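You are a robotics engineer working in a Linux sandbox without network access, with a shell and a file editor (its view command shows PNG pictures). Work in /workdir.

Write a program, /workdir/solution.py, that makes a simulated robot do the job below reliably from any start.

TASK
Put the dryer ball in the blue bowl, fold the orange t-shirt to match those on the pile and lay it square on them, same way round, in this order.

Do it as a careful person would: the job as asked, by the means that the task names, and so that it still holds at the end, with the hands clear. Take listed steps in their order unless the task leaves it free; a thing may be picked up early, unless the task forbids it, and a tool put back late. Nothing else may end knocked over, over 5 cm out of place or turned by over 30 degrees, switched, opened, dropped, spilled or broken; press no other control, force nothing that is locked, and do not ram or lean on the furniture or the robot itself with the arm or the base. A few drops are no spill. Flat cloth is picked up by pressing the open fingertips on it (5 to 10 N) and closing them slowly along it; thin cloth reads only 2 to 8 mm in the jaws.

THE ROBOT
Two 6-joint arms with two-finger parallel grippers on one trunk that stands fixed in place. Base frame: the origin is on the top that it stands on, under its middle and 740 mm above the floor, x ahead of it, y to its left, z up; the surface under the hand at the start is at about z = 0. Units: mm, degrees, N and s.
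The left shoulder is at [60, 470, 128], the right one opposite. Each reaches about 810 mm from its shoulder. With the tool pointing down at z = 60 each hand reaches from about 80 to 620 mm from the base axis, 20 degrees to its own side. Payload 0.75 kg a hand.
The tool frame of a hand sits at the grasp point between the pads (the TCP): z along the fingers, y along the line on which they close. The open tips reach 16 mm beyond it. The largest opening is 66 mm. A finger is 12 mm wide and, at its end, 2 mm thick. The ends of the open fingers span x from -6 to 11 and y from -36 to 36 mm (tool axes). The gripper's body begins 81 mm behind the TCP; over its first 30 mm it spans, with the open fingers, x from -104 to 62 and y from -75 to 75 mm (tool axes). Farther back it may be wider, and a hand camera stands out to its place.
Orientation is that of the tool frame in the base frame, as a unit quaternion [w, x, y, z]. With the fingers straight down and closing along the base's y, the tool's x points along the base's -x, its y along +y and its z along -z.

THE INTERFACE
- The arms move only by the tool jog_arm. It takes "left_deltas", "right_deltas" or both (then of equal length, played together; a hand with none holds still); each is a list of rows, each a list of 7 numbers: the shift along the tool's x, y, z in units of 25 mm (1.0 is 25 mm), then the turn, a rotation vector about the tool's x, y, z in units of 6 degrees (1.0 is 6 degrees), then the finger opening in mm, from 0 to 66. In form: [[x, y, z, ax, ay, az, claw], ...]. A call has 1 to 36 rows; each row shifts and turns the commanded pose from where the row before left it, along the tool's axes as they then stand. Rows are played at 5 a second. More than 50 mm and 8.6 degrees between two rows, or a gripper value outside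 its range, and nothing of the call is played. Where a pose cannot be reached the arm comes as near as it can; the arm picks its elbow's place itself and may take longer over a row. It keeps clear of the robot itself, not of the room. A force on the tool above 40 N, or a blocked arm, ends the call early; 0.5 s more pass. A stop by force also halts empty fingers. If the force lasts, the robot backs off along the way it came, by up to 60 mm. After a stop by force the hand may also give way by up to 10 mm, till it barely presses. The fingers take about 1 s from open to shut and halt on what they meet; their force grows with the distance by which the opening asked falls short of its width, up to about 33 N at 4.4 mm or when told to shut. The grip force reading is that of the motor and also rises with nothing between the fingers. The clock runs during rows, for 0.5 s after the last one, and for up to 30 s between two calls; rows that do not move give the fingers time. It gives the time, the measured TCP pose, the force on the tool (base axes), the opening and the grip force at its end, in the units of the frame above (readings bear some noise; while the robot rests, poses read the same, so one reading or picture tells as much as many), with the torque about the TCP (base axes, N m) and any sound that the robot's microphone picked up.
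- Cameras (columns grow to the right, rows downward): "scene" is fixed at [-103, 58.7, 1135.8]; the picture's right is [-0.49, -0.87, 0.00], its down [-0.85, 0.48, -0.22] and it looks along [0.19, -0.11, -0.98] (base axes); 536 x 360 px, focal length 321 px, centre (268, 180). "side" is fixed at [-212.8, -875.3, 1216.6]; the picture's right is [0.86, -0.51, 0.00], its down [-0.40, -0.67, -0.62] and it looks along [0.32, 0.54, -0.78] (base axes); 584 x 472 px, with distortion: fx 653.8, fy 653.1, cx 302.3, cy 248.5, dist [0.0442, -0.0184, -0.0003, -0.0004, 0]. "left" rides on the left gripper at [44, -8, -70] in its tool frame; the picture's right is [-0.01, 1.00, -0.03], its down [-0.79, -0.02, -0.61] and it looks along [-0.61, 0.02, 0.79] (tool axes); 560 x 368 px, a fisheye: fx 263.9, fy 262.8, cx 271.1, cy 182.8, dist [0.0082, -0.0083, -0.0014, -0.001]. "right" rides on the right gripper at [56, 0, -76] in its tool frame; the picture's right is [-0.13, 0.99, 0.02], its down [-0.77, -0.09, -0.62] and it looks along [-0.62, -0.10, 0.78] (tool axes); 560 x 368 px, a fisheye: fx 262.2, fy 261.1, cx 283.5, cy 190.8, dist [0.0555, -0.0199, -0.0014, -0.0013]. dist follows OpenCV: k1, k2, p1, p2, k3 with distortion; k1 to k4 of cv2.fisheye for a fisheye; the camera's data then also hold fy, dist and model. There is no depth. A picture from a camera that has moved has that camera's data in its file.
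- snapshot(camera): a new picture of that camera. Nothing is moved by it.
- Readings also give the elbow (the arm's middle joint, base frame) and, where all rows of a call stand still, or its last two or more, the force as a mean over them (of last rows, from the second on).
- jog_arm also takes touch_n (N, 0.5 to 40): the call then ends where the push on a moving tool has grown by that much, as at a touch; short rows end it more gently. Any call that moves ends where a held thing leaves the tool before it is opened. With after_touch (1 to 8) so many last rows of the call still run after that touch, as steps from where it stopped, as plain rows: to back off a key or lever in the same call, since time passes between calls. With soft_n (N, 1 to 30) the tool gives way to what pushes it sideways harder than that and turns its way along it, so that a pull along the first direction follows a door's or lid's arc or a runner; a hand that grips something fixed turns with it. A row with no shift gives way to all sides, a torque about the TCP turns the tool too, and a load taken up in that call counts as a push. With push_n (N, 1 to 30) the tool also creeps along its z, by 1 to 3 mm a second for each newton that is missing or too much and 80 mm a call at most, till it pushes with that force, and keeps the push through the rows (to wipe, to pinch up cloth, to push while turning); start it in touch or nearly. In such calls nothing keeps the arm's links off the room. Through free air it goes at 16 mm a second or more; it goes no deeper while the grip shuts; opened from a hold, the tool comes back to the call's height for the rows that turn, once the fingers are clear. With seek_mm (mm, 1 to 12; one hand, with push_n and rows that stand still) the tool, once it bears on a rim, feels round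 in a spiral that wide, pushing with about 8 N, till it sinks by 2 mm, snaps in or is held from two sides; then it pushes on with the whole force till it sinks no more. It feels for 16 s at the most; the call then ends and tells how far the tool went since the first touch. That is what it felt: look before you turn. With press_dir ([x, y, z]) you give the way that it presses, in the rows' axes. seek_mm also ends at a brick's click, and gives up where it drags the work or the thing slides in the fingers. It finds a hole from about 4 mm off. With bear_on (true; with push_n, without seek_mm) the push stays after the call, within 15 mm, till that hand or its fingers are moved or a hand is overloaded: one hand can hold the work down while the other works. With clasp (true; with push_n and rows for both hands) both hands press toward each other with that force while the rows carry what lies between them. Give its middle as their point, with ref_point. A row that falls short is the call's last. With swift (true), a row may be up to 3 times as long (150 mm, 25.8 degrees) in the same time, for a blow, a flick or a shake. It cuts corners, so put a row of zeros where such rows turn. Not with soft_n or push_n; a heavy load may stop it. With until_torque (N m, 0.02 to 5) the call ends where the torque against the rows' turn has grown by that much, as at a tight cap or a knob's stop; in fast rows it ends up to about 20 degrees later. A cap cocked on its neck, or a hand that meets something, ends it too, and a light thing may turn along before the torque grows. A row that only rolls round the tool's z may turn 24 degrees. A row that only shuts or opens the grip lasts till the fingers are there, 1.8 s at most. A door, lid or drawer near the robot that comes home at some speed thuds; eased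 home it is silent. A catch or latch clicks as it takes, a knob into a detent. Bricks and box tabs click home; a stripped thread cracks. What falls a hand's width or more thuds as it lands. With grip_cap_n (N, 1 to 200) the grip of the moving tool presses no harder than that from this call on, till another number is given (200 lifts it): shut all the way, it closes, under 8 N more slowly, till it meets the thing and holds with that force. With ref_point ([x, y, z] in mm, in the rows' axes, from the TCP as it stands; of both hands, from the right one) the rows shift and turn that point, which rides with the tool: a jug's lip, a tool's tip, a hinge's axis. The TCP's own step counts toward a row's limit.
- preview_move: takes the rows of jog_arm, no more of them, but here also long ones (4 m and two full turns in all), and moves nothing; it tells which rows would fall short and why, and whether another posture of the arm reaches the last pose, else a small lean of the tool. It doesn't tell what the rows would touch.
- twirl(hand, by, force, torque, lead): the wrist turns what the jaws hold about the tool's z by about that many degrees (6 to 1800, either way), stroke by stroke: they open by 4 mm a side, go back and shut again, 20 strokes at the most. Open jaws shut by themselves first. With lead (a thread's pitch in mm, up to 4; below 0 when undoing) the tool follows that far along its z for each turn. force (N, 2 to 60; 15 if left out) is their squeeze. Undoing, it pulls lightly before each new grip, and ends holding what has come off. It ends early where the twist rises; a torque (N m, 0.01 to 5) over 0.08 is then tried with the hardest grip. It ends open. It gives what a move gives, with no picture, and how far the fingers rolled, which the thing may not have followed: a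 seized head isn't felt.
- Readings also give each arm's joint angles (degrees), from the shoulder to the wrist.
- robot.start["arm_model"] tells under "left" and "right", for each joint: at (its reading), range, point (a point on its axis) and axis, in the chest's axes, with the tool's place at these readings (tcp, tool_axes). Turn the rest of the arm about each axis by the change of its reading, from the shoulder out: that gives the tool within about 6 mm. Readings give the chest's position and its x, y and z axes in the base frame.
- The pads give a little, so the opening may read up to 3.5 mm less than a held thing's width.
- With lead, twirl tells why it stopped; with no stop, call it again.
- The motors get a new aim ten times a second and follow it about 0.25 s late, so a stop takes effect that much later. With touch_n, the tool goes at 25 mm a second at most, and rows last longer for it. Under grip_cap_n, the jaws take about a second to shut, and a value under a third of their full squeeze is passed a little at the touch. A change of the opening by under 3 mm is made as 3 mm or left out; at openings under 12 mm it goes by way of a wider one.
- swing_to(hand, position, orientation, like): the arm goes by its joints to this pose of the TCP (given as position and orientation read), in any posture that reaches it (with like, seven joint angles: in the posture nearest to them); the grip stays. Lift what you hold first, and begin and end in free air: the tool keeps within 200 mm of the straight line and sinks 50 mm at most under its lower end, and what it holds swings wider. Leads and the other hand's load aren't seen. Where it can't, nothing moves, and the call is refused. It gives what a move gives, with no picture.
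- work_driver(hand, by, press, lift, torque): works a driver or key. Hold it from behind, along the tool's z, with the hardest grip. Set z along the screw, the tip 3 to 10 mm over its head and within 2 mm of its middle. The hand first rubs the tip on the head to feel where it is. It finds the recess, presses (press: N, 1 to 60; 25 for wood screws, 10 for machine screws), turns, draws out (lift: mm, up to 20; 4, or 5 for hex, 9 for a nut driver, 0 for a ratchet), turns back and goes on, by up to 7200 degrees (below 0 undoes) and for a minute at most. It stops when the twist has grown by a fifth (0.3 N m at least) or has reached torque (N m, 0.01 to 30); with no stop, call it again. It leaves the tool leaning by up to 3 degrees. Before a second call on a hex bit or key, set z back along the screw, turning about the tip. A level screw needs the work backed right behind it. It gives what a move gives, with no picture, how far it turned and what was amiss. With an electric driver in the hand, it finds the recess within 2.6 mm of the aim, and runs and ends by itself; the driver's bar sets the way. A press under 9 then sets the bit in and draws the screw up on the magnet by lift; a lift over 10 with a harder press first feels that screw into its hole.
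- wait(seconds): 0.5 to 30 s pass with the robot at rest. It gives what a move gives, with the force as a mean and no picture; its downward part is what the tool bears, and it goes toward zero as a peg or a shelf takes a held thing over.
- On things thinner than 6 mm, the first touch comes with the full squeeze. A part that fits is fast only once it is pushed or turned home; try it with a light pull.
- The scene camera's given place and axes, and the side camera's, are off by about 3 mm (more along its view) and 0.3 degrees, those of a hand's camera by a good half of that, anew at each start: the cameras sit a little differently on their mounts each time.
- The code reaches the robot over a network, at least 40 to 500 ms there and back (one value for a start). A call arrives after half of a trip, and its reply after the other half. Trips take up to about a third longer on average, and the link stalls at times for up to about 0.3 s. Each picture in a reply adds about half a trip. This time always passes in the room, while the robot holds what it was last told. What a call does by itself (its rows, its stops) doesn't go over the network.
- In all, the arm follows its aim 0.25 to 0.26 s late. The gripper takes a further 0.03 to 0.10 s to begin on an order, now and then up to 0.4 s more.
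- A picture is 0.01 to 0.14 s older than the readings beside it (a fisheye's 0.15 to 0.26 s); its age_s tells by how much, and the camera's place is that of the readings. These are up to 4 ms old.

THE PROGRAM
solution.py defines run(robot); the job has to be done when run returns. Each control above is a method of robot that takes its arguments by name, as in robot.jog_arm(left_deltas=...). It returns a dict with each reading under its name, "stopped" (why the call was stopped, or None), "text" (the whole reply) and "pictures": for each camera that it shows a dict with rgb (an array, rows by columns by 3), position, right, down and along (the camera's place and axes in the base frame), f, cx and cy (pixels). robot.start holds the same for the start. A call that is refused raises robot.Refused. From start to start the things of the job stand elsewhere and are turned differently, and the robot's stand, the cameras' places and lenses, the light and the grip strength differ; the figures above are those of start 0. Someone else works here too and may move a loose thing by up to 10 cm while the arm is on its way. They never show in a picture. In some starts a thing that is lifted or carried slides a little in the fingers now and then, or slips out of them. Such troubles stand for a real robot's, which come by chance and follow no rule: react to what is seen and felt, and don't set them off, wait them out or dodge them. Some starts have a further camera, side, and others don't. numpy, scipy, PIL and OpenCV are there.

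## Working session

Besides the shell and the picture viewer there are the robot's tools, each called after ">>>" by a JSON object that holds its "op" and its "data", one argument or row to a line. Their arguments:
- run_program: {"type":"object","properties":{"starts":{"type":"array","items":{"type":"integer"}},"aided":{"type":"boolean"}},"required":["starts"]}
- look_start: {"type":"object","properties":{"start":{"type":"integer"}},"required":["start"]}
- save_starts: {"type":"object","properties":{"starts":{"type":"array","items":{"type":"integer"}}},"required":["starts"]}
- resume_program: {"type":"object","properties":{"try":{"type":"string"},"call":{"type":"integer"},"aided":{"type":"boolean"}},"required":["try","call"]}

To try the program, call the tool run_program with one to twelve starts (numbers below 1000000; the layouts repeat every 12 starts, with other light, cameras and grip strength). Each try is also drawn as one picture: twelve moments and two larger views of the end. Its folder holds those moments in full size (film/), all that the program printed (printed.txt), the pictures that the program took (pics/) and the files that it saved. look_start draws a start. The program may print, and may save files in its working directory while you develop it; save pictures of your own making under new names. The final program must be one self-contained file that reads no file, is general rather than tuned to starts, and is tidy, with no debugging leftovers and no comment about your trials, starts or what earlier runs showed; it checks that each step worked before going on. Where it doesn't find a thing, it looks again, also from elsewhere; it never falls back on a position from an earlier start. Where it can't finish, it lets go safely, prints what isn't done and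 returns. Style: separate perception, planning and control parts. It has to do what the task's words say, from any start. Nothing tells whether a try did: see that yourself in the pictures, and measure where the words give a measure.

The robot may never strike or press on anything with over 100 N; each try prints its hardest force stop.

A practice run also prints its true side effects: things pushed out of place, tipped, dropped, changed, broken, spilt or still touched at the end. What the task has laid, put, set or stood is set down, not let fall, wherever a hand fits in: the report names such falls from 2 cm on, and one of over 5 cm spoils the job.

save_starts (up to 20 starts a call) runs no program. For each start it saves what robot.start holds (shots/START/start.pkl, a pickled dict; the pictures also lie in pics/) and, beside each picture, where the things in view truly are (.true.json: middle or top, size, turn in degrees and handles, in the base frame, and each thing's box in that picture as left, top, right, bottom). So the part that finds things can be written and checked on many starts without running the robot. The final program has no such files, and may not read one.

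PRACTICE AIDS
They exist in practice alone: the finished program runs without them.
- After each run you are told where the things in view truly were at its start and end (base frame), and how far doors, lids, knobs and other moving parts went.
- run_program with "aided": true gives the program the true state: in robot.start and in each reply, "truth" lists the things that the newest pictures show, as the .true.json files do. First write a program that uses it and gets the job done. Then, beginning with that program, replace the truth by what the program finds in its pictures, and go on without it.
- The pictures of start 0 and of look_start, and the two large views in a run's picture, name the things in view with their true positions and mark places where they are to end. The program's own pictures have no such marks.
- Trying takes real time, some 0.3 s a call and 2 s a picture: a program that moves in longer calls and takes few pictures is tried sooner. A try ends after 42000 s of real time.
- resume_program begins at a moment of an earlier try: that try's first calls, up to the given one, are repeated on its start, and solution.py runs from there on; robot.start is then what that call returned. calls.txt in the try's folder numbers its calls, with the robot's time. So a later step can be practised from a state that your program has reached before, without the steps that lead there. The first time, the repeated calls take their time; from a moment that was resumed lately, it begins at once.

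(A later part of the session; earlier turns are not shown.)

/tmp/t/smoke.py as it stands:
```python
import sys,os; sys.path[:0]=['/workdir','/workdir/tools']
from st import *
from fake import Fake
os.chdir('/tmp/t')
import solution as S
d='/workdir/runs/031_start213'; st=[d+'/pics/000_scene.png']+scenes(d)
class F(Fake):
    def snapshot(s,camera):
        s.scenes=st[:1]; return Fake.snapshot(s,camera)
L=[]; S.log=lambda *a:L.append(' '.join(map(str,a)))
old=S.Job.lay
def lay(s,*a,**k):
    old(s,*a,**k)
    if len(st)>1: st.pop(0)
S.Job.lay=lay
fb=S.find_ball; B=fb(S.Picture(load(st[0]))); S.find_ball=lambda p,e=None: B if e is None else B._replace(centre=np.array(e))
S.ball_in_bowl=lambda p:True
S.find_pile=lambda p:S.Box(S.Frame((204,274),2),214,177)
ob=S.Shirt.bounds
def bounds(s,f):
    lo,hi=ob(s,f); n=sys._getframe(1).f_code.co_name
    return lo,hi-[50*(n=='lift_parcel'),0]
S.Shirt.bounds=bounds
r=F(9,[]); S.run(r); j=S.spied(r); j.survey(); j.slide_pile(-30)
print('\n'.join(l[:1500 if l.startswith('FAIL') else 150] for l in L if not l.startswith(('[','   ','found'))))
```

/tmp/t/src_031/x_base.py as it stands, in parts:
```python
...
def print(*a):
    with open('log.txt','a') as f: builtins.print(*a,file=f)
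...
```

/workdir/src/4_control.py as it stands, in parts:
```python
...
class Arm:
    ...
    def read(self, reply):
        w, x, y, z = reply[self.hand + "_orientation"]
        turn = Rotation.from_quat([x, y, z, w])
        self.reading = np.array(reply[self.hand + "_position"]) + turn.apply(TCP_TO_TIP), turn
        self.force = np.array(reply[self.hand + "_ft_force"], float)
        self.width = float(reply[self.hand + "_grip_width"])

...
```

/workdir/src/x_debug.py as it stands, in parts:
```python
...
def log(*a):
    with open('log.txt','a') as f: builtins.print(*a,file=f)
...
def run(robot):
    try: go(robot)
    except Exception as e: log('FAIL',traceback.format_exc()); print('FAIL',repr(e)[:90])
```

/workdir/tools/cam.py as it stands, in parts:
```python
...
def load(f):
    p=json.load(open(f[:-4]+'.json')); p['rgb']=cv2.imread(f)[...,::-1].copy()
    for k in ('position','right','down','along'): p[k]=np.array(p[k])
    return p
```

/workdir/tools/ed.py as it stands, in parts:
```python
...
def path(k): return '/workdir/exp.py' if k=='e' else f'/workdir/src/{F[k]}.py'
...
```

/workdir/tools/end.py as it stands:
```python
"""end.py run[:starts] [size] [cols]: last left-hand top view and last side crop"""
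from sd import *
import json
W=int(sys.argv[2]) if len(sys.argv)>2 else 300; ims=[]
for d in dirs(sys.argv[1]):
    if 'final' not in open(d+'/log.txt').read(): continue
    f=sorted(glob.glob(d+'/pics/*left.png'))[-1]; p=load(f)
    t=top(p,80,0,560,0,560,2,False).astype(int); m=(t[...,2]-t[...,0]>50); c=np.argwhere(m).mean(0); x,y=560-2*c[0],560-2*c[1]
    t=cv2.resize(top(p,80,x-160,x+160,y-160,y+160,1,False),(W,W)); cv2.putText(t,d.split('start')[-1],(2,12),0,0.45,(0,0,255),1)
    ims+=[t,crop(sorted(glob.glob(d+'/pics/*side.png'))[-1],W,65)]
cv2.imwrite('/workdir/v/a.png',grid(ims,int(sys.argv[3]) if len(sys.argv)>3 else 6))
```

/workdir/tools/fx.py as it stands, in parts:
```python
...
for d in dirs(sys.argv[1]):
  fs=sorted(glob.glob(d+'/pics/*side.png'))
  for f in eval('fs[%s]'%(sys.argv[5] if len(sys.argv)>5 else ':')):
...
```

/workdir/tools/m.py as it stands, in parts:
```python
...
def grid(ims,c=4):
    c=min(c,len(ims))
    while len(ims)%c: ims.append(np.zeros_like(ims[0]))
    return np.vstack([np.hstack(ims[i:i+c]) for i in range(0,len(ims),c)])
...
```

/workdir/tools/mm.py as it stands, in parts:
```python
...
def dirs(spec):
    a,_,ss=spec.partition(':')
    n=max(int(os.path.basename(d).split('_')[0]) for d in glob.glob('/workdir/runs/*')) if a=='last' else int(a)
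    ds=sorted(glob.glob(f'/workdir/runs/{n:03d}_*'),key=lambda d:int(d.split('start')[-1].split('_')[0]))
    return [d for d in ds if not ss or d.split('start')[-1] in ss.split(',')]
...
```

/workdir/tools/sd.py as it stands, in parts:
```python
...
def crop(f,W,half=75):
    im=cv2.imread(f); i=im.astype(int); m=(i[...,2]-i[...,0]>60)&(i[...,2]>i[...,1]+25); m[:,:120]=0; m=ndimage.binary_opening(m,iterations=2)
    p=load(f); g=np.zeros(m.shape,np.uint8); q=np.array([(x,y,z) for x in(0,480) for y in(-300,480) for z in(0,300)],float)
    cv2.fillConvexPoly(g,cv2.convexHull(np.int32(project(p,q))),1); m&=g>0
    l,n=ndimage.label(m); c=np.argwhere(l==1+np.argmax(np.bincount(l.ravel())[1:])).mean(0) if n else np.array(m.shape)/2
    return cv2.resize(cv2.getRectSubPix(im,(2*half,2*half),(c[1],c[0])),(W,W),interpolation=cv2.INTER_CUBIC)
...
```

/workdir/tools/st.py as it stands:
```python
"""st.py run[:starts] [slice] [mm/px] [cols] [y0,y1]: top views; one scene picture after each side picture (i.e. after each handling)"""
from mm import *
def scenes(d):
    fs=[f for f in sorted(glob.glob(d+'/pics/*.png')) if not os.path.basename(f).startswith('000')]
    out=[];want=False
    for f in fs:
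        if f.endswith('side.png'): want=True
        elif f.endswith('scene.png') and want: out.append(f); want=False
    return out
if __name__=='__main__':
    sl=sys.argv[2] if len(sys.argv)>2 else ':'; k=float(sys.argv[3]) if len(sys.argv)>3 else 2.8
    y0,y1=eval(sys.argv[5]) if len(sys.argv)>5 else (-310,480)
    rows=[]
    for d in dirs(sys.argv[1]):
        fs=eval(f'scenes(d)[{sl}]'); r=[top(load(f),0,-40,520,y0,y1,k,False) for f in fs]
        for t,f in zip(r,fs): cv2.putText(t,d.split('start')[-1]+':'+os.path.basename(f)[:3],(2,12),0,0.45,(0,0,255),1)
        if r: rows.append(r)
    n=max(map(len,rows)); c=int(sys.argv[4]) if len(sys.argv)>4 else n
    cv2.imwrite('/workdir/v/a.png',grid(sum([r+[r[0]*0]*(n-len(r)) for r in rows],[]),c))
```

>>> {"op": "run_program", "data": {
  "starts": [216,217,218,219,220,221,222,223,224,225,226,227],
  "aided": true
}}

```text
start 216: the program ran to its end; ended at 329 s after 193 calls; force stops 0; side effects: none; picture: runs/033_start216/film.png
truly, at the start (base frame, mm): dryer ball middle [100.0, 258.0, 27.0], turned 71.0 degrees; blue bowl top [272.0, -494.0, 3.0], turned 97.0 degrees; orange t-shirt middle [270.0, -110.0, 20.0], its own corners (two of the hem, then the upper outer ends) [[311.0, -109.0, 2.0], [319.0, -85.0, 1.0], [238.0, -19.0, 1.0], [392.0, -172.0, 1.0]], the middle of its top edge [281.0, -158.0, 1.0], 28% lying open; enamel bowl middle [272.0, -494.0, 19.0], turned 97.0 degrees; folded t-shirt middle [336.0, 383.0, 51.0], turned 91.0 degrees; folded t-shirt middle [328.0, 375.0, 30.0], turned 92.0 degrees; folded t-shirt middle [334.0, 384.0, 10.0], turned 89.0 degrees
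truly, at the end (base frame, mm): dryer ball middle [272.0, -495.0, 31.0], turned -19.0 degrees; blue bowl top [272.0, -494.0, 3.0], turned 97.0 degrees; orange t-shirt middle [349.0, 363.0, 76.0], its own corners (two of the hem, then the upper outer ends) [[270.0, 319.0, 65.0], [267.0, 382.0, 75.0], [343.0, 354.0, 86.0], [320.0, 353.0, 92.0]], the middle of its top edge [249.0, 359.0, 65.0], 26% lying open; enamel bowl middle [272.0, -494.0, 19.0], turned 97.0 degrees; folded t-shirt middle [313.0, 363.0, 51.0], turned 92.0 degrees; folded t-shirt middle [319.0, 356.0, 30.0], turned 91.0 degrees; folded t-shirt middle [325.0, 362.0, 10.0], turned 89.0 degrees; side brush middle [265.0, 832.0, 41.0], turned 88.0 degrees; side brush middle [105.0, 838.0, 41.0], turned 88.0 degrees

start 217: the program ran to its end; ended at 351 s after 219 calls; force stops 0; side effects: none; picture: runs/033_start217/film.png
truly, at the start (base frame, mm): dryer ball middle [56.0, 200.0, 26.0], turned -123.0 degrees; blue bowl top [237.0, -402.0, 3.0], turned 83.0 degrees; orange t-shirt middle [157.0, -86.0, 20.0], its own corners (two of the hem, then the upper outer ends) [[199.0, -91.0, 2.0], [209.0, -69.0, 0.0], [139.0, 8.0, 0.0], [269.0, -166.0, 1.0]], the middle of its top edge [161.0, -135.0, 0.0], 28% lying open; folded t-shirt middle [291.0, 293.0, 51.0], turned 96.0 degrees; folded t-shirt middle [285.0, 283.0, 30.0], turned 97.0 degrees; folded t-shirt middle [289.0, 289.0, 9.0], turned 95.0 degrees; enamel bowl middle [237.0, -402.0, 20.0], turned 83.0 degrees; side brush middle [284.0, 767.0, 39.0], turned 84.0 degrees; side brush middle [125.0, 784.0, 39.0], turned 84.0 degrees
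truly, at the end (base frame, mm): dryer ball middle [249.0, -403.0, 30.0], turned -134.0 degrees; blue bowl top [241.0, -402.0, 3.0], turned 80.0 degrees; orange t-shirt middle [335.0, 290.0, 75.0], its own corners (two of the hem, then the upper outer ends) [[265.0, 270.0, 77.0], [247.0, 285.0, 69.0], [332.0, 251.0, 88.0], [308.0, 333.0, 71.0]], the middle of its top edge [233.0, 261.0, 79.0], 24% lying open; enamel bowl middle [241.0, -402.0, 20.0], turned 80.0 degrees; folded t-shirt middle [292.0, 286.0, 51.0], turned 98.0 degrees; folded t-shirt middle [286.0, 277.0, 30.0], turned 99.0 degrees; folded t-shirt middle [291.0, 279.0, 9.0], turned 96.0 degrees; side brush middle [284.0, 767.0, 39.0], turned 84.0 degrees; side brush middle [125.0, 784.0, 39.0], turned 84.0 degrees

start 218: the program ran to its end; ended at 377 s after 240 calls; force stops 0; side effects: none; picture: runs/033_start218/film.png
truly, at the start (base frame, mm): dryer ball middle [105.0, 292.0, 21.0], turned 118.0 degrees; blue bowl top [294.0, -416.0, -2.0], turned 52.0 degrees; orange t-shirt middle [205.0, -49.0, 15.0], its own corners (two of the hem, then the upper outer ends) [[239.0, -72.0, -4.0], [259.0, -58.0, -4.0], [233.0, 43.0, -5.0], [267.0, -171.0, -4.0]], the middle of its top edge [185.0, -94.0, -5.0], 29% lying open; enamel bowl middle [294.0, -416.0, 13.0], turned 52.0 degrees; folded t-shirt middle [301.0, 358.0, 46.0], turned 93.0 degrees; folded t-shirt middle [294.0, 351.0, 25.0], turned 95.0 degrees; folded t-shirt middle [300.0, 360.0, 4.0], turned 92.0 degrees
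truly, at the end (base frame, mm): dryer ball middle [286.0, -411.0, 25.0], turned 44.0 degrees; blue bowl top [294.0, -416.0, -2.0], turned 53.0 degrees; orange t-shirt middle [320.0, 350.0, 71.0], its own corners (two of the hem, then the upper outer ends) [[247.0, 306.0, 69.0], [235.0, 341.0, 74.0], [323.0, 290.0, 72.0], [288.0, 403.0, 68.0]], the middle of its top edge [215.0, 343.0, 62.0], 26% lying open; enamel bowl middle [294.0, -416.0, 13.0], turned 53.0 degrees; folded t-shirt middle [291.0, 345.0, 46.0], turned 100.0 degrees; folded t-shirt middle [285.0, 334.0, 25.0], turned 101.0 degrees; folded t-shirt middle [289.0, 337.0, 4.0], turned 98.0 degrees; side brush middle [196.0, 818.0, 36.0], turned 92.0 degrees
solution.py:1577: RuntimeWarning: invalid value encountered in arccos
  a.read(r); lean=np.degrees(np.arccos(-a.reading[1].as_matrix()[2,2]))

start 219: the program ran to its end; ended at 377 s after 197 calls; force stops 0; side effects: none; picture: runs/033_start219/film.png
truly, at the start (base frame, mm): dryer ball middle [18.0, 328.0, 21.0], turned -59.0 degrees; blue bowl top [158.0, -292.0, 0.0], turned 103.0 degrees; orange t-shirt middle [242.0, -38.0, 17.0], its own corners (two of the hem, then the upper outer ends) [[281.0, -51.0, -1.0], [296.0, -32.0, -2.0], [244.0, 59.0, -3.0], [334.0, -139.0, -2.0]], the middle of its top edge [235.0, -86.0, -3.0], 29% lying open; folded t-shirt middle [233.0, 254.0, 48.0], turned 107.0 degrees; folded t-shirt middle [229.0, 243.0, 27.0], turned 108.0 degrees; folded t-shirt middle [232.0, 250.0, 6.0], turned 105.0 degrees; enamel bowl middle [158.0, -292.0, 17.0], turned 103.0 degrees
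truly, at the end (base frame, mm): dryer ball middle [161.0, -281.0, 25.0], turned -63.0 degrees; blue bowl top [158.0, -292.0, 0.0], turned 103.0 degrees; orange t-shirt middle [252.0, 244.0, 71.0], its own corners (two of the hem, then the upper outer ends) [[172.0, 202.0, 75.0], [141.0, 271.0, 61.0], [262.0, 210.0, 79.0], [215.0, 283.0, 75.0]], the middle of its top edge [154.0, 204.0, 60.0], 27% lying open; folded t-shirt middle [228.0, 244.0, 48.0], turned 104.0 degrees; folded t-shirt middle [231.0, 226.0, 27.0], turned 101.0 degrees; folded t-shirt middle [235.0, 235.0, 6.0], turned 99.0 degrees; enamel bowl middle [158.0, -292.0, 17.0], turned 103.0 degrees

start 220: the program ran to its end; ended at 348 s after 224 calls; force stops 0; side effects: none; picture: runs/033_start220/film.png
truly, at the start (base frame, mm): dryer ball middle [73.0, 311.0, 24.0], turned 72.0 degrees; blue bowl top [357.0, -252.0, 4.0], turned 75.0 degrees; orange t-shirt middle [249.0, 45.0, 21.0], its own corners (two of the hem, then the upper outer ends) [[280.0, 17.0, 2.0], [301.0, 28.0, 1.0], [290.0, 132.0, 1.0], [293.0, -85.0, 2.0]], the middle of its top edge [224.0, 3.0, 1.0], 28% lying open; enamel bowl middle [357.0, -252.0, 20.0], turned 75.0 degrees; folded t-shirt middle [284.0, 332.0, 52.0], turned 89.0 degrees; folded t-shirt middle [276.0, 326.0, 31.0], turned 90.0 degrees; folded t-shirt middle [283.0, 334.0, 10.0], turned 88.0 degrees
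truly, at the end (base frame, mm): dryer ball middle [352.0, -255.0, 28.0], turned 32.0 degrees; blue bowl top [357.0, -252.0, 4.0], turned 75.0 degrees; orange t-shirt middle [314.0, 321.0, 79.0], its own corners (two of the hem, then the upper outer ends) [[237.0, 278.0, 69.0], [246.0, 351.0, 79.0], [301.0, 286.0, 82.0], [283.0, 326.0, 89.0]], the middle of its top edge [216.0, 315.0, 64.0], 25% lying open; folded t-shirt middle [283.0, 321.0, 52.0], turned 92.0 degrees; folded t-shirt middle [276.0, 312.0, 31.0], turned 93.0 degrees; folded t-shirt middle [281.0, 318.0, 10.0], turned 90.0 degrees; enamel bowl middle [357.0, -252.0, 20.0], turned 75.0 degrees; side brush middle [253.0, 913.0, 38.0], turned 88.0 degrees

start 221: the program ran to its end; ended at 521 s after 279 calls; force stops 0; side effects: none; picture: runs/033_start221/film.png
truly, at the start (base frame, mm): dryer ball middle [72.0, 268.0, 24.0], turned 17.0 degrees; blue bowl top [266.0, -323.0, 2.0], turned 69.0 degrees; orange t-shirt middle [296.0, -90.0, 18.0], its own corners (two of the hem, then the upper outer ends) [[328.0, -117.0, 0.0], [349.0, -104.0, -1.0], [333.0, -1.0, -1.0], [346.0, -218.0, -1.0]], the middle of its top edge [272.0, -133.0, -1.0], 29% lying open; enamel bowl middle [266.0, -323.0, 17.0], turned 69.0 degrees; folded t-shirt middle [307.0, 313.0, 50.0], turned 84.0 degrees; folded t-shirt middle [301.0, 312.0, 28.0], turned 85.0 degrees; folded t-shirt middle [308.0, 320.0, 8.0], turned 82.0 degrees
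truly, at the end (base frame, mm): dryer ball middle [259.0, -314.0, 27.0], turned -26.0 degrees; blue bowl top [265.0, -323.0, 2.0], turned 70.0 degrees; orange t-shirt middle [329.0, 316.0, 76.0], its own corners (two of the hem, then the upper outer ends) [[242.0, 299.0, 72.0], [254.0, 315.0, 75.0], [310.0, 284.0, 82.0], [279.0, 353.0, 71.0]], the middle of its top edge [243.0, 288.0, 109.0], 22% lying open; folded t-shirt middle [303.0, 306.0, 50.0], turned 90.0 degrees; folded t-shirt middle [296.0, 301.0, 28.0], turned 91.0 degrees; folded t-shirt middle [304.0, 307.0, 8.0], turned 89.0 degrees; enamel bowl middle [265.0, -323.0, 17.0], turned 70.0 degrees; side brush middle [228.0, 834.0, 35.0], turned 89.0 degrees

start 222: the program ran to its end; ended at 377 s after 241 calls; force stops 0; side effects: none; picture: runs/033_start222/film.png
truly, at the start (base frame, mm): dryer ball middle [23.0, 187.0, 17.0], turned -88.0 degrees; blue bowl top [364.0, -310.0, -6.0], turned 94.0 degrees; orange t-shirt middle [180.0, -134.0, 11.0], its own corners (two of the hem, then the upper outer ends) [[211.0, -162.0, -7.0], [232.0, -150.0, -8.0], [219.0, -46.0, -9.0], [226.0, -264.0, -8.0]], the middle of its top edge [155.0, -177.0, -8.0], 28% lying open; enamel bowl middle [364.0, -310.0, 11.0], turned 94.0 degrees; folded t-shirt middle [313.0, 358.0, 42.0], turned 102.0 degrees; folded t-shirt middle [307.0, 350.0, 21.0], turned 103.0 degrees; folded t-shirt middle [311.0, 355.0, 0.0], turned 100.0 degrees
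truly, at the end (base frame, mm): dryer ball middle [359.0, -297.0, 21.0], turned -119.0 degrees; blue bowl top [364.0, -305.0, -6.0], turned 99.0 degrees; orange t-shirt middle [326.0, 351.0, 68.0], its own corners (two of the hem, then the upper outer ends) [[253.0, 298.0, 67.0], [251.0, 327.0, 64.0], [324.0, 336.0, 75.0], [304.0, 379.0, 71.0]], the middle of its top edge [227.0, 329.0, 57.0], 24% lying open; folded t-shirt middle [310.0, 345.0, 42.0], turned 102.0 degrees; folded t-shirt middle [308.0, 339.0, 21.0], turned 104.0 degrees; folded t-shirt middle [313.0, 340.0, 0.0], turned 102.0 degrees; enamel bowl middle [364.0, -305.0, 11.0], turned 99.0 degrees; side brush middle [273.0, 803.0, 33.0], turned 87.0 degrees; side brush middle [114.0, 812.0, 33.0], turned 87.0 degrees

start 223: the program ran to its end; ended at 651 s after 357 calls; force stops 0; side effects: none; picture: runs/033_start223/film.png
truly, at the start (base frame, mm): dryer ball middle [33.0, 269.0, 16.0], turned -140.0 degrees; blue bowl top [150.0, -222.0, -6.0], turned 103.0 degrees; orange t-shirt middle [242.0, 55.0, 11.0], its own corners (two of the hem, then the upper outer ends) [[281.0, 40.0, -7.0], [297.0, 59.0, -8.0], [248.0, 151.0, -9.0], [330.0, -50.0, -8.0]], the middle of its top edge [233.0, 7.0, -8.0], 29% lying open; folded t-shirt middle [318.0, 385.0, 42.0], turned 100.0 degrees; enamel bowl middle [150.0, -222.0, 9.0], turned 103.0 degrees; folded t-shirt middle [312.0, 374.0, 21.0], turned 101.0 degrees; folded t-shirt middle [316.0, 382.0, 0.0], turned 98.0 degrees
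truly, at the end (base frame, mm): dryer ball middle [151.0, -221.0, 20.0], turned -136.0 degrees; blue bowl top [150.0, -222.0, -6.0], turned 103.0 degrees; orange t-shirt middle [308.0, 377.0, 69.0], its own corners (two of the hem, then the upper outer ends) [[236.0, 336.0, 66.0], [244.0, 357.0, 68.0], [330.0, 325.0, 68.0], [263.0, 371.0, 78.0]], the middle of its top edge [223.0, 357.0, 62.0], 23% lying open; folded t-shirt middle [308.0, 383.0, 42.0], turned 111.0 degrees; folded t-shirt middle [305.0, 380.0, 21.0], turned 112.0 degrees; folded t-shirt middle [308.0, 382.0, 0.0], turned 110.0 degrees; enamel bowl middle [150.0, -222.0, 9.0], turned 103.0 degrees

start 224: the program ran to its end; ended at 328 s after 204 calls; force stops 0; side effects: none; picture: runs/033_start224/film.png
truly, at the start (base frame, mm): dryer ball middle [11.0, 204.0, 25.0], turned -77.0 degrees; blue bowl top [224.0, -253.0, 3.0], turned 101.0 degrees; orange t-shirt middle [243.0, 22.0, 20.0], its own corners (two of the hem, then the upper outer ends) [[284.0, 13.0, 1.0], [297.0, 34.0, 0.0], [236.0, 118.0, 0.0], [346.0, -69.0, 1.0]], the middle of its top edge [242.0, -27.0, 0.0], 29% lying open; enamel bowl middle [224.0, -253.0, 19.0], turned 101.0 degrees; folded t-shirt middle [305.0, 393.0, 51.0], turned 89.0 degrees; folded t-shirt middle [297.0, 386.0, 30.0], turned 90.0 degrees; folded t-shirt middle [305.0, 394.0, 9.0], turned 88.0 degrees
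truly, at the end (base frame, mm): dryer ball middle [224.0, -238.0, 29.0], turned -80.0 degrees; blue bowl top [224.0, -251.0, 3.0], turned 105.0 degrees; orange t-shirt middle [334.0, 379.0, 80.0], its own corners (two of the hem, then the upper outer ends) [[256.0, 342.0, 72.0], [272.0, 393.0, 73.0], [326.0, 337.0, 81.0], [293.0, 392.0, 67.0]], the middle of its top edge [215.0, 366.0, 63.0], 24% lying open; folded t-shirt middle [307.0, 380.0, 51.0], turned 90.0 degrees; folded t-shirt middle [300.0, 374.0, 30.0], turned 90.0 degrees; folded t-shirt middle [307.0, 379.0, 9.0], turned 88.0 degrees; enamel bowl middle [224.0, -251.0, 19.0], turned 105.0 degrees; side brush middle [245.0, 907.0, 40.0], turned 88.0 degrees

start 225: the program ran to its end; ended at 216 s after 124 calls; force stops 0; side effects: none; picture: runs/033_start225/film.png
truly, at the start (base frame, mm): dryer ball middle [-4.0, 279.0, 23.0], turned 82.0 degrees; blue bowl top [240.0, -349.0, 2.0], turned 61.0 degrees; orange t-shirt middle [230.0, 13.0, 19.0], its own corners (two of the hem, then the upper outer ends) [[270.0, 0.0, 1.0], [285.0, 20.0, -1.0], [231.0, 109.0, -1.0], [325.0, -87.0, 0.0]], the middle of its top edge [225.0, -36.0, -1.0], 29% lying open; folded t-shirt middle [204.0, 274.0, 50.0], turned 92.0 degrees; folded t-shirt middle [196.0, 268.0, 29.0], turned 93.0 degrees; enamel bowl middle [240.0, -349.0, 18.0], turned 61.0 degrees; folded t-shirt middle [204.0, 277.0, 8.0], turned 90.0 degrees
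truly, at the end (base frame, mm): dryer ball middle [246.0, -353.0, 27.0], turned 54.0 degrees; blue bowl top [240.0, -349.0, 2.0], turned 61.0 degrees; orange t-shirt middle [203.0, -60.0, 7.0], its own corners (two of the hem, then the upper outer ends) [[390.0, -215.0, 0.0], [373.0, 79.0, 8.0], [133.0, 150.0, 5.0], [146.0, -291.0, -1.0]], the middle of its top edge [204.0, -59.0, 0.0], 68% lying open; enamel bowl middle [240.0, -349.0, 18.0], turned 61.0 degrees; folded t-shirt middle [196.0, 268.0, 29.0], turned 93.0 degrees; folded t-shirt middle [204.0, 277.0, 8.0], turned 90.0 degrees; folded t-shirt middle [204.0, 274.0, 50.0], turned 92.0 degrees
FAIL Setback('the fingers did not catch the cloth')

start 226: the program ran to its end; ended at 333 s after 184 calls; force stops 0; side effects: none; picture: runs/033_start226/film.png
truly, at the start (base frame, mm): dryer ball middle [-5.0, 331.0, 19.0], turned 40.0 degrees; blue bowl top [257.0, -308.0, -2.0], turned 53.0 degrees; orange t-shirt middle [179.0, -21.0, 15.0], its own corners (two of the hem, then the upper outer ends) [[221.0, -27.0, -3.0], [232.0, -6.0, -4.0], [165.0, 74.0, -5.0], [289.0, -104.0, -4.0]], the middle of its top edge [182.0, -70.0, -4.0], 29% lying open; enamel bowl middle [257.0, -308.0, 15.0], turned 53.0 degrees; folded t-shirt middle [281.0, 317.0, 46.0], turned 80.0 degrees; folded t-shirt middle [275.0, 320.0, 25.0], turned 81.0 degrees; folded t-shirt middle [282.0, 324.0, 4.0], turned 79.0 degrees
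truly, at the end (base frame, mm): dryer ball middle [254.0, -287.0, 23.0], turned 87.0 degrees; blue bowl top [257.0, -301.0, -2.0], turned 60.0 degrees; orange t-shirt middle [292.0, 319.0, 72.0], its own corners (two of the hem, then the upper outer ends) [[197.0, 293.0, 58.0], [213.0, 341.0, 67.0], [274.0, 290.0, 72.0], [272.0, 359.0, 72.0]], the middle of its top edge [198.0, 329.0, 58.0], 23% lying open; folded t-shirt middle [280.0, 317.0, 46.0], turned 81.0 degrees; folded t-shirt middle [275.0, 320.0, 25.0], turned 81.0 degrees; folded t-shirt middle [282.0, 324.0, 4.0], turned 79.0 degrees; enamel bowl middle [257.0, -301.0, 15.0], turned 60.0 degrees; side brush middle [211.0, 829.0, 36.0], turned 90.0 degrees

start 227: the program ran to its end; ended at 424 s after 205 calls; force stops 0; side effects: none; picture: runs/033_start227/film.png
truly, at the start (base frame, mm): dryer ball middle [52.0, 163.0, 23.0], turned 119.0 degrees; blue bowl top [221.0, -325.0, 0.0], turned 64.0 degrees; orange t-shirt middle [160.0, -83.0, 17.0], its own corners (two of the hem, then the upper outer ends) [[192.0, -110.0, -1.0], [213.0, -98.0, -3.0], [197.0, 6.0, -3.0], [210.0, -211.0, -2.0]], the middle of its top edge [136.0, -127.0, -3.0], 29% lying open; folded t-shirt middle [272.0, 296.0, 48.0], turned 105.0 degrees; enamel bowl middle [221.0, -325.0, 17.0], turned 64.0 degrees; folded t-shirt middle [267.0, 287.0, 27.0], turned 106.0 degrees; folded t-shirt middle [271.0, 292.0, 6.0], turned 104.0 degrees
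truly, at the end (base frame, mm): dryer ball middle [225.0, -322.0, 27.0], turned 124.0 degrees; blue bowl top [221.0, -325.0, 0.0], turned 64.0 degrees; orange t-shirt middle [288.0, 295.0, 74.0], its own corners (two of the hem, then the upper outer ends) [[243.0, 199.0, 71.0], [227.0, 305.0, 65.0], [248.0, 300.0, 87.0], [248.0, 275.0, 79.0]], the middle of its top edge [193.0, 272.0, 63.0], 25% lying open; folded t-shirt middle [272.0, 297.0, 48.0], turned 108.0 degrees; folded t-shirt middle [273.0, 283.0, 27.0], turned 106.0 degrees; enamel bowl middle [221.0, -325.0, 17.0], turned 64.0 degrees; folded t-shirt middle [277.0, 285.0, 6.0], turned 104.0 degrees; side brush middle [192.0, 838.0, 34.0], turned 91.0 degrees
```

```bash
cd /workdir
tools/pr 033; cat > tools/ev <<'E'
#!/bin/sh
for d in /workdir/runs/$1_start*; do echo ${d##*start} $(grep -h '^MISS\|^MOVED\|^SETBACK\|^excess\|^lifted\|^shift\|^FAIL\|^NOTE' $d/log.txt | sed -E 's/([0-9])\.[0-9]*/\1/g' | cut -c1-90 | tr '\n' ';'); done
E
chmod +x tools/ev; tools/ev 033; cd tools; rm -f ../v/a.png; python end.py 033 250 6
```

```text
216 strip 76+101 80+97 84+91 84+85 84+85 parcel L229 h182 90+90 94+92 91+94 final L216 W192 a6 [-111 -113][107 91] 83+108 72+113
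217 strip 79+77 83+77 85+80 83+81 81+81 parcel L233 h172 84+87 86+83 78+83 final L211 W175 a3 [-77 -90][133 89] 80+87 55+6
218 strip 84+79 85+78 86+84 83+86 81+86 parcel L227 h180 90+91 89+90 87+88 final L222 W189 a7 [ -98 -104][124 98] 86+103 73+80
219 strip 97+87 100+89 99+84 96+81 91+79 parcel L230 h172 93+91 94+93 93+94 final L222 W196 a2 [-111 -96][116 101] 102+95 96+94
220 strip 77+93 80+87 80+84 79+82 78+81 parcel L235 h186 86+86 93+91 85+89 final L219 W190 a2 [-101 -95][120 95] 96+96 66+93
221 strip 71+83 79+84 82+81 78+81 79+82 parcel L233 h173 83+82 82+85 83+84 final L218 W166 a9 [-93 -94][125 96] 79+85 59+90
222 strip 74+80 78+79 81+78 81+80 78+83 parcel L224 h177 84+79 85+85 84+81 final L207 W176 a5 [-103 -90][112 92] 82+91 68+85
223 strip 70+83 74+79 75+83 75+82 76+81 parcel L229 h170 82+79 84+81 84+81 final L213 W172 a3 [-123 -86][90 88] 87+86 77+82
224 strip 72+91 75+90 78+87 77+78 77+72 parcel L235 h189 86+87 90+90 84+85 final L227 W173 a5 [-107 -91][124 92] 87+88 67+73
225
226 strip 78+75 84+79 84+83 82+81 80+79 parcel L220 h176 84+82 82+82 80+78 final L210 W174 a6 [-104 -85][107 96] 88+79 78+85
227 strip 63+110 78+103 85+96 89+87 88+81 parcel L237 h178 91+93 90+91 83+88 final L217 W190 a3 [-111 -95][104 97] 90+96 81+95
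216 shift -80 -85;lifted 47;excess [-54 6] 30;shift -12 0;
217 shift -39 -40;shift -48 -49;lifted 71;excess [17 23] 40;shift -3 0;
218 shift -61 -65;shift -72 -76;shift -79 -82;lifted 64;excess [22 18] 28;shift -11 0;
219 shift -14 -25;shift -17 -24;lifted 60;excess [ 17 -55] 30;
220 shift -31 -35;shift -39 -41;shift -44 -49;lifted 135;excess [10 8] 30;shift -6 0;
221 shift -25 -30;shift -33 -35;shift -43 -43;lifted 105;excess [-56 -56] 24;shift -0 0;
222 shift -88 -90;shift -96 -98;shift -104 -106;lifted 38;excess [ 20 -52] 36;shift -11 0;
223 shift -92 -100;shift -101 -107;shift -106 -111;shift -106 -111;SETBACK the pile could not be brought within reach;shift -106 -111;shift -106 -111;shift -107 -111;shift -109 -112;SETBACK the pile could not be brought within reach;shift -110 -114;shift -113 -115;lifted 60;excess [-24 -24] 0;shift -19 0;shift -12 0;
224 shift -78 -80;lifted 64;excess [19 19] 40;shift -6 0;
225 MISS;MISS;MISS;MISS;MISS;FAIL Traceback (most recent call last):;
226 lifted 50;excess [-50 19] 34;
227 shift -51 -55;shift -56 -56;lifted 71;excess [-13 -14] 6;shift -5 0;
```

View /workdir/v/a.png

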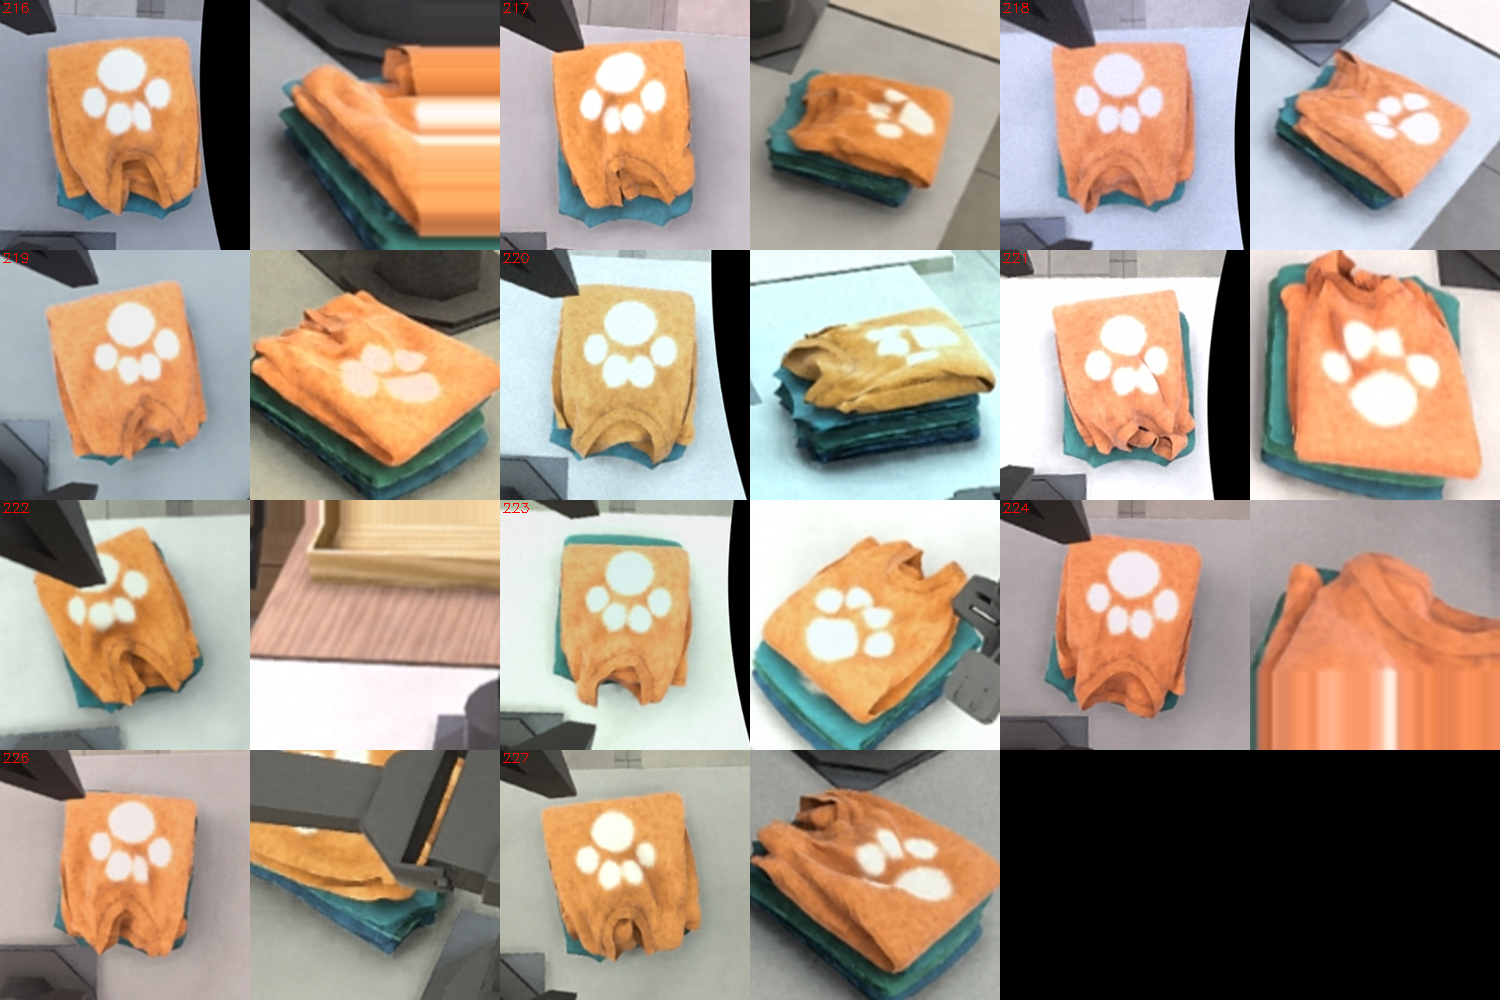

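```bash
cd /workdir/tools; cat > tr.py <<'E'
"""tr.py run[:starts] size: scene views around the transfer (parcel, lifted, laid, released) + side before release"""
from mm import *
import re
W=int(sys.argv[2]); ims=[]
def around(f,z):
    p=load(f); t=top(p,z,0,560,-250,560,2,False).astype(int); c=np.argwhere(t[...,2]-t[...,0]>50).mean(0); x,y=560-2*c[0],560-2*c[1]
    return cv2.resize(top(p,z,x-150,x+150,y-150,y+150,1,False),(W,W))
for d in dirs(sys.argv[1]):
    L=open(d+'/log.txt').read().split('\n'); n=0; marks={}
    for l in L:
        if l.startswith('   truth'): n+=1
        for k in ('parcel','lifted','excess'):
            if l.startswith(k): marks[k]=n
    if 'excess' not in marks: continue
    fs=sorted(glob.glob(d+'/pics/*scene.png')); e=marks['excess']
    sides=sorted(glob.glob(d+'/pics/*side.png'))
    after=[f for f in fs if f[-13:-10]>sides[-1][-12:-9]][0]
    r=[around(fs[marks['parcel']],14),around(fs[marks['lifted']],150),around(fs[e],78),around(after,78)]
    from sd import crop
    r.append(crop(sides[-2],W,65))
    cv2.putText(r[0],d.split('start')[-1],(2,12),0,0.45,(0,0,255),1); ims+=r
cv2.imwrite('/workdir/v/a.png',grid(ims,5))
E
rm -f ../v/a.png; python tr.py 033:217,218,219,220 290
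```

```text
(no output)
```

View /workdir/v/a.png

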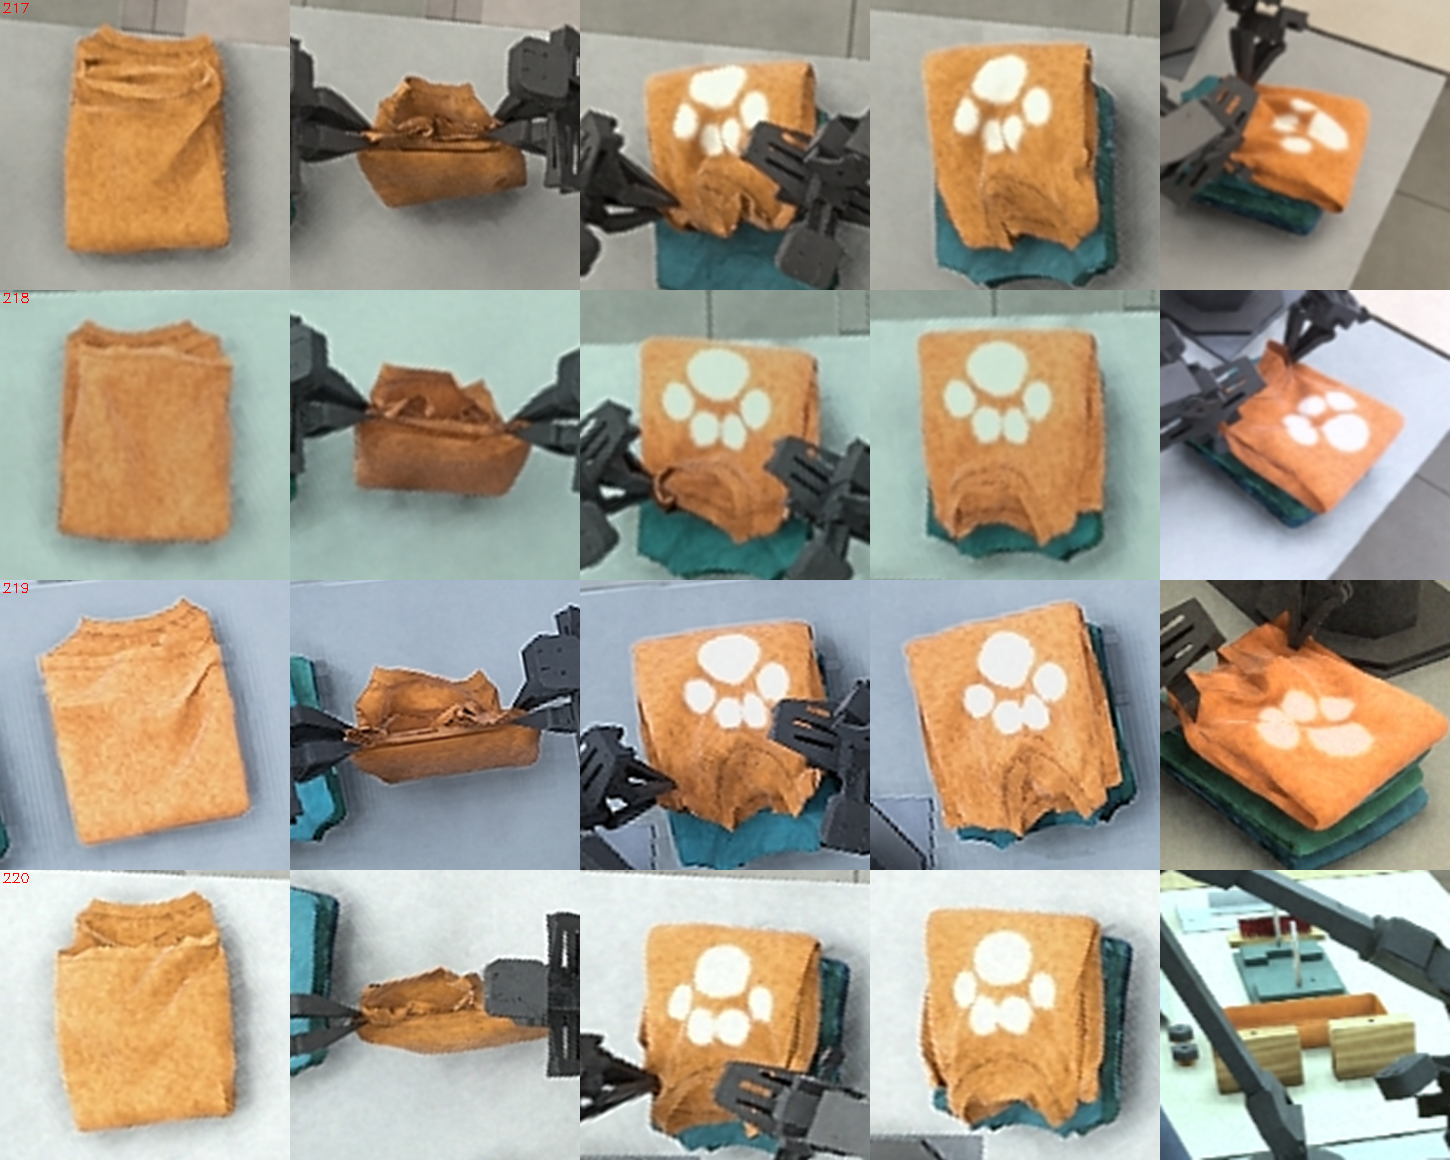

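```bash
cd /workdir
grep -v 'cal \|/park\|truth' runs/033_start225/log.txt | grep -B2 '^MISS\|^spread' | cut -c1-170; for s in 216 217 220 223; do grep -B6 -A2 '^excess' runs/033_start$s/log.txt | grep -v 'truth\|lifted' | cut -c1-150;  grep 'found the pile' runs/033_start$s/log.txt | tail -1 | cut -c1-50; done; cd tools; rm -f ../v/a.png; python - <<'E'
from mm import *
d='/workdir/runs/033_start225'
fs=sorted(glob.glob(d+'/pics/*.png'))
print([os.path.basename(f)[:-4] for f in fs][-32:])
sc=[f for f in fs if 'scene' in f][-11:]
ims=[top(load(f),0,60,520,-330,230,1.5,False) for f in (sc[0],sc[3],sc[-2])]
h,w=ims[0].shape[:2]
ims+=[cv2.resize(cv2.imread(f),(w,h)) for f in ([f for f in fs if 'left' in f][-5],[f for f in fs if 'right' in f][-5],[f for f in fs if 'right' in f][-1])]
cv2.imwrite('/workdir/v/a.png',grid(ims,3))
E
```

```text
   edge 0.67
found the table's edge F([465.8  12.2],1.5)
spread? None 39224.0 0.0 None
--
[66 121s/265] lay/let_go l[153 130 18] e[ 3 -1 3] F[ 0 -1 3] w24.3 L20 | r[ 154 -274 18] e[4 1 3] F[1 0 0] w23.8 L20
[67 122s/276] lay/let_go l[148 144 50] e[ 1 5 -6] F[ 0 0 -6] w24.3 L19 | r[ 146 -285 54] e[-1 -2 -2] F[ 1 0 -5] w23.8 L20
spread? Body(frame=F([411.4 -64.5],-179.0), width=np.float64(309.957157490321), match=np.float64(0.8288634823756521)) 103684.0 2912.0 (array([  -3.8, -238.7]), array([315
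--
[76 136s/314] pinch/press r[ 409 -207 1] e[ 5 3 10] F[1 0 9] w30.0 L11
[77 138s/335] take/pinch l[396 58 4] e[ 8 0 11] F[ 1 0 10] w2.2 L10 | r[ 401 -199 1] e[ 9 3 10] F[8 5 9] w0.0 L11
MISS
--
[87 155s/403] pinch/press r[ 399 -214 1] e[3 1 9] F[-2 -3 15] w29.5 L12
[88 157s/417] take/pinch l[380 67 3] e[ 9 1 11] F[ 4 -1 10] w2.9 L12 | r[ 401 -217 -1] e[18 -9 8] F[11 -1 8] w0.0 L12
MISS
--
[98 172s/475] pinch/press l[381 76 5] e[ 1 -1 6] F[-2 4 9] w29.2 L16
[99 174s/489] take/pinch l[374 70 3] e[7 1 4] F[ 5 -2 7] w2.9 L16 | r[ 399 -215 -1] e[13 -6 4] F[11 0 6] w0.0 L16
MISS
--
[110 192s/545] pinch/press r[ 401 -214 2] e[2 0 7] F[-3 -2 12] w25.9 L18
[111 194s/561] take/pinch l[376 67 3] e[10 0 12] F[ 5 -2 11] w2.5 L18 | r[ 397 -213 -2] e[11 -6 3] F[10 -1 6] w0.0 L18
MISS
--
[121 209s/618] pinch/press l[382 74 5] e[3 0 8] F[-1 2 12] w26.8 L18 | r[ 400 -210 2] e[ 3 1 11] F[-2 -3 18] w25.9 L18
[122 211s/637] take/pinch l[376 66 3] e[8 1 6] F[ 7 -4 8] w3.0 L18 | r[ 404 -213 -2] e[18 -9 8] F[11 -1 10] w0.0 L18
MISS
[162 268s/958] lift_parcel/carry l[279 65 181] e[ 0 -1 -1] F[ 6 -10 -2] w4.7 L56 | r[282 -76 175] e[-1 2 -8] F[ 7 10 0] w6.0 L55
[164 276s/1070] stack/carry l[337 356 115] e[ 33 -15 29] F[ 6 -4 -1] w4.5 L41 | r[306 222 114] e[31 -7 28] F[2 8 2] w5.5 L48
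[165 278s/1094] stack/carry l[304 363 87] e[ 0 -7 2] F[ 7 -3 -1] w4.8 L37 | r[279 229 79] e[ 4 0 -7] F[ 5 15 5] w5.6 L46
excess [-54.3   6.7] 30
[167 279s/1130] go/stack l[276 368 80] e[ 1 -8 2] F[ 8 -4 2] w5.2 L37 | r[266 232 75] e[20 -3 -3] F[ 8 18 8] w6.2 L47
[168 280s/1147] stack/lay l[276 368 80] e[ 1 -8 2] F[ 7 -4 2] w5.2 L37 | r[266 232 75] e[20 -3 -3] F[ 8 18 8] w6.2 L47
found the pile Box(frame=F([327.2 292. ],-11.7), l
[193 305s/1214] lift_parcel/carry l[275 28 160] e[ -2 -3 -11] F[ 6 -10 -1] w6.6 L54 | r[276 -88 167] e[ 0 2 -5] F[ 5 10 -1] w6.6 L54
[195 313s/1347] stack/carry l[295 301 90] e[11 -4 6] F[ 8 -5 -2] w6.6 L39 | r[294 186 82] e[ 7 3 -2] F[ 6 20 2] w6.8 L39
[196 314s/1364] stack/carry l[286 301 84] e[ 2 -3 0] F[ 7 -5 -1] w6.6 L38 | r[289 186 80] e[ 2 3 -4] F[ 7 16 3] w7.0 L38
excess [17.4 23.4] 40
[198 315s/1395] go/stack l[270 300 78] e[ 2 -4 0] F[ 8 -5 1] w6.8 L38 | r[270 184 78] e[8 2 0] F[ 8 18 5] w7.5 L39
[199 316s/1410] stack/lay l[270 300 78] e[ 2 -4 0] F[ 8 -5 2] w6.8 L38 | r[270 184 78] e[8 2 0] F[ 8 18 5] w7.5 L39
found the pile Box(frame=F([300.2 243.8],1.2), len
[196 301s/989] lift_parcel/carry l[252 79 183] e[ 1 -1 -3] F[ 6 -8 0] w4.2 L56 | r[261 -48 185] e[-4 5 -1] F[4 9 0] w4.0 L55
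[198 309s/1126] stack/carry l[265 345 96] e[13 -4 10] F[ 7 -3 0] w4.2 L30 | r[248 217 98] e[ 5 1 12] F[-4 -5 0] w3.6 L41
[199 310s/1145] stack/carry l[253 345 89] e[ 1 -4 3] F[ 6 -3 1] w4.2 L28 | r[238 218 90] e[-6 3 3] F[ -5 -14 -3] w3.6 L39
excess [10.4  8.4] 30
[201 311s/1174] go/stack l[245 346 80] e[ 3 -3 2] F[ 6 -4 1] w4.2 L28 | r[230 218 76] e[-5 3 -2] F[ 3 13 3] w3.6 L38
[202 312s/1193] stack/lay l[244 346 80] e[ 3 -3 2] F[ 6 -4 2] w4.2 L28 | r[230 218 76] e[-5 3 -2] F[ 4 14 3] w3.6 L38
found the pile Box(frame=F([286.6 279.4],-3.7), le
[319 571s/1365] take/pinch l[372 87 4] e[ 4 -5 2] F[ 4 -3 12] w6.6 L22 | r[377 7 5] e[ 7 6 19] F[ 3 2 16] w6.6 L24
[320 575s/1425] lift_parcel/carry l[244 102 160] e[ -3 -4 -10] F[ 6 -12 -1] w6.3 L54 | r[246 -16 167] e[-5 4 -3] F[ 6 12 -2] w6.3 L55
[322 583s/1523] stack/carry l[266 331 80] e[-2 -5 -4] F[ 8 -4 0] w6.6 L37 | r[261 213 78] e[-4 3 -6] F[ 6 19 2] w6.6 L39
excess [-24.4 -24.4] 0
[324 585s/1547] go/stack l[266 330 76] e[-1 -6 -2] F[ 1 -3 7] w6.6 L37 | r[262 213 79] e[-4 4 1] F[ 4 13 4] w6.6 L39
found the pile Box(frame=F([322.4 271.9],-0.9), le
['057_scene', '064_scene', '065_scene', '066_scene', '067_scene', '068_scene', '069_scene', '072_scene', '073_left', '074_right', '080_side', '086_scene', '087_scene', '089_scene', '090_left', '091_right', '099_scene', '101_scene', '102_left', '103_right', '111_scene', '113_scene', '114_left', '115_right', '123_scene', '125_scene', '126_left', '127_right', '136_scene', '138_scene', '139_left', '140_right']
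```

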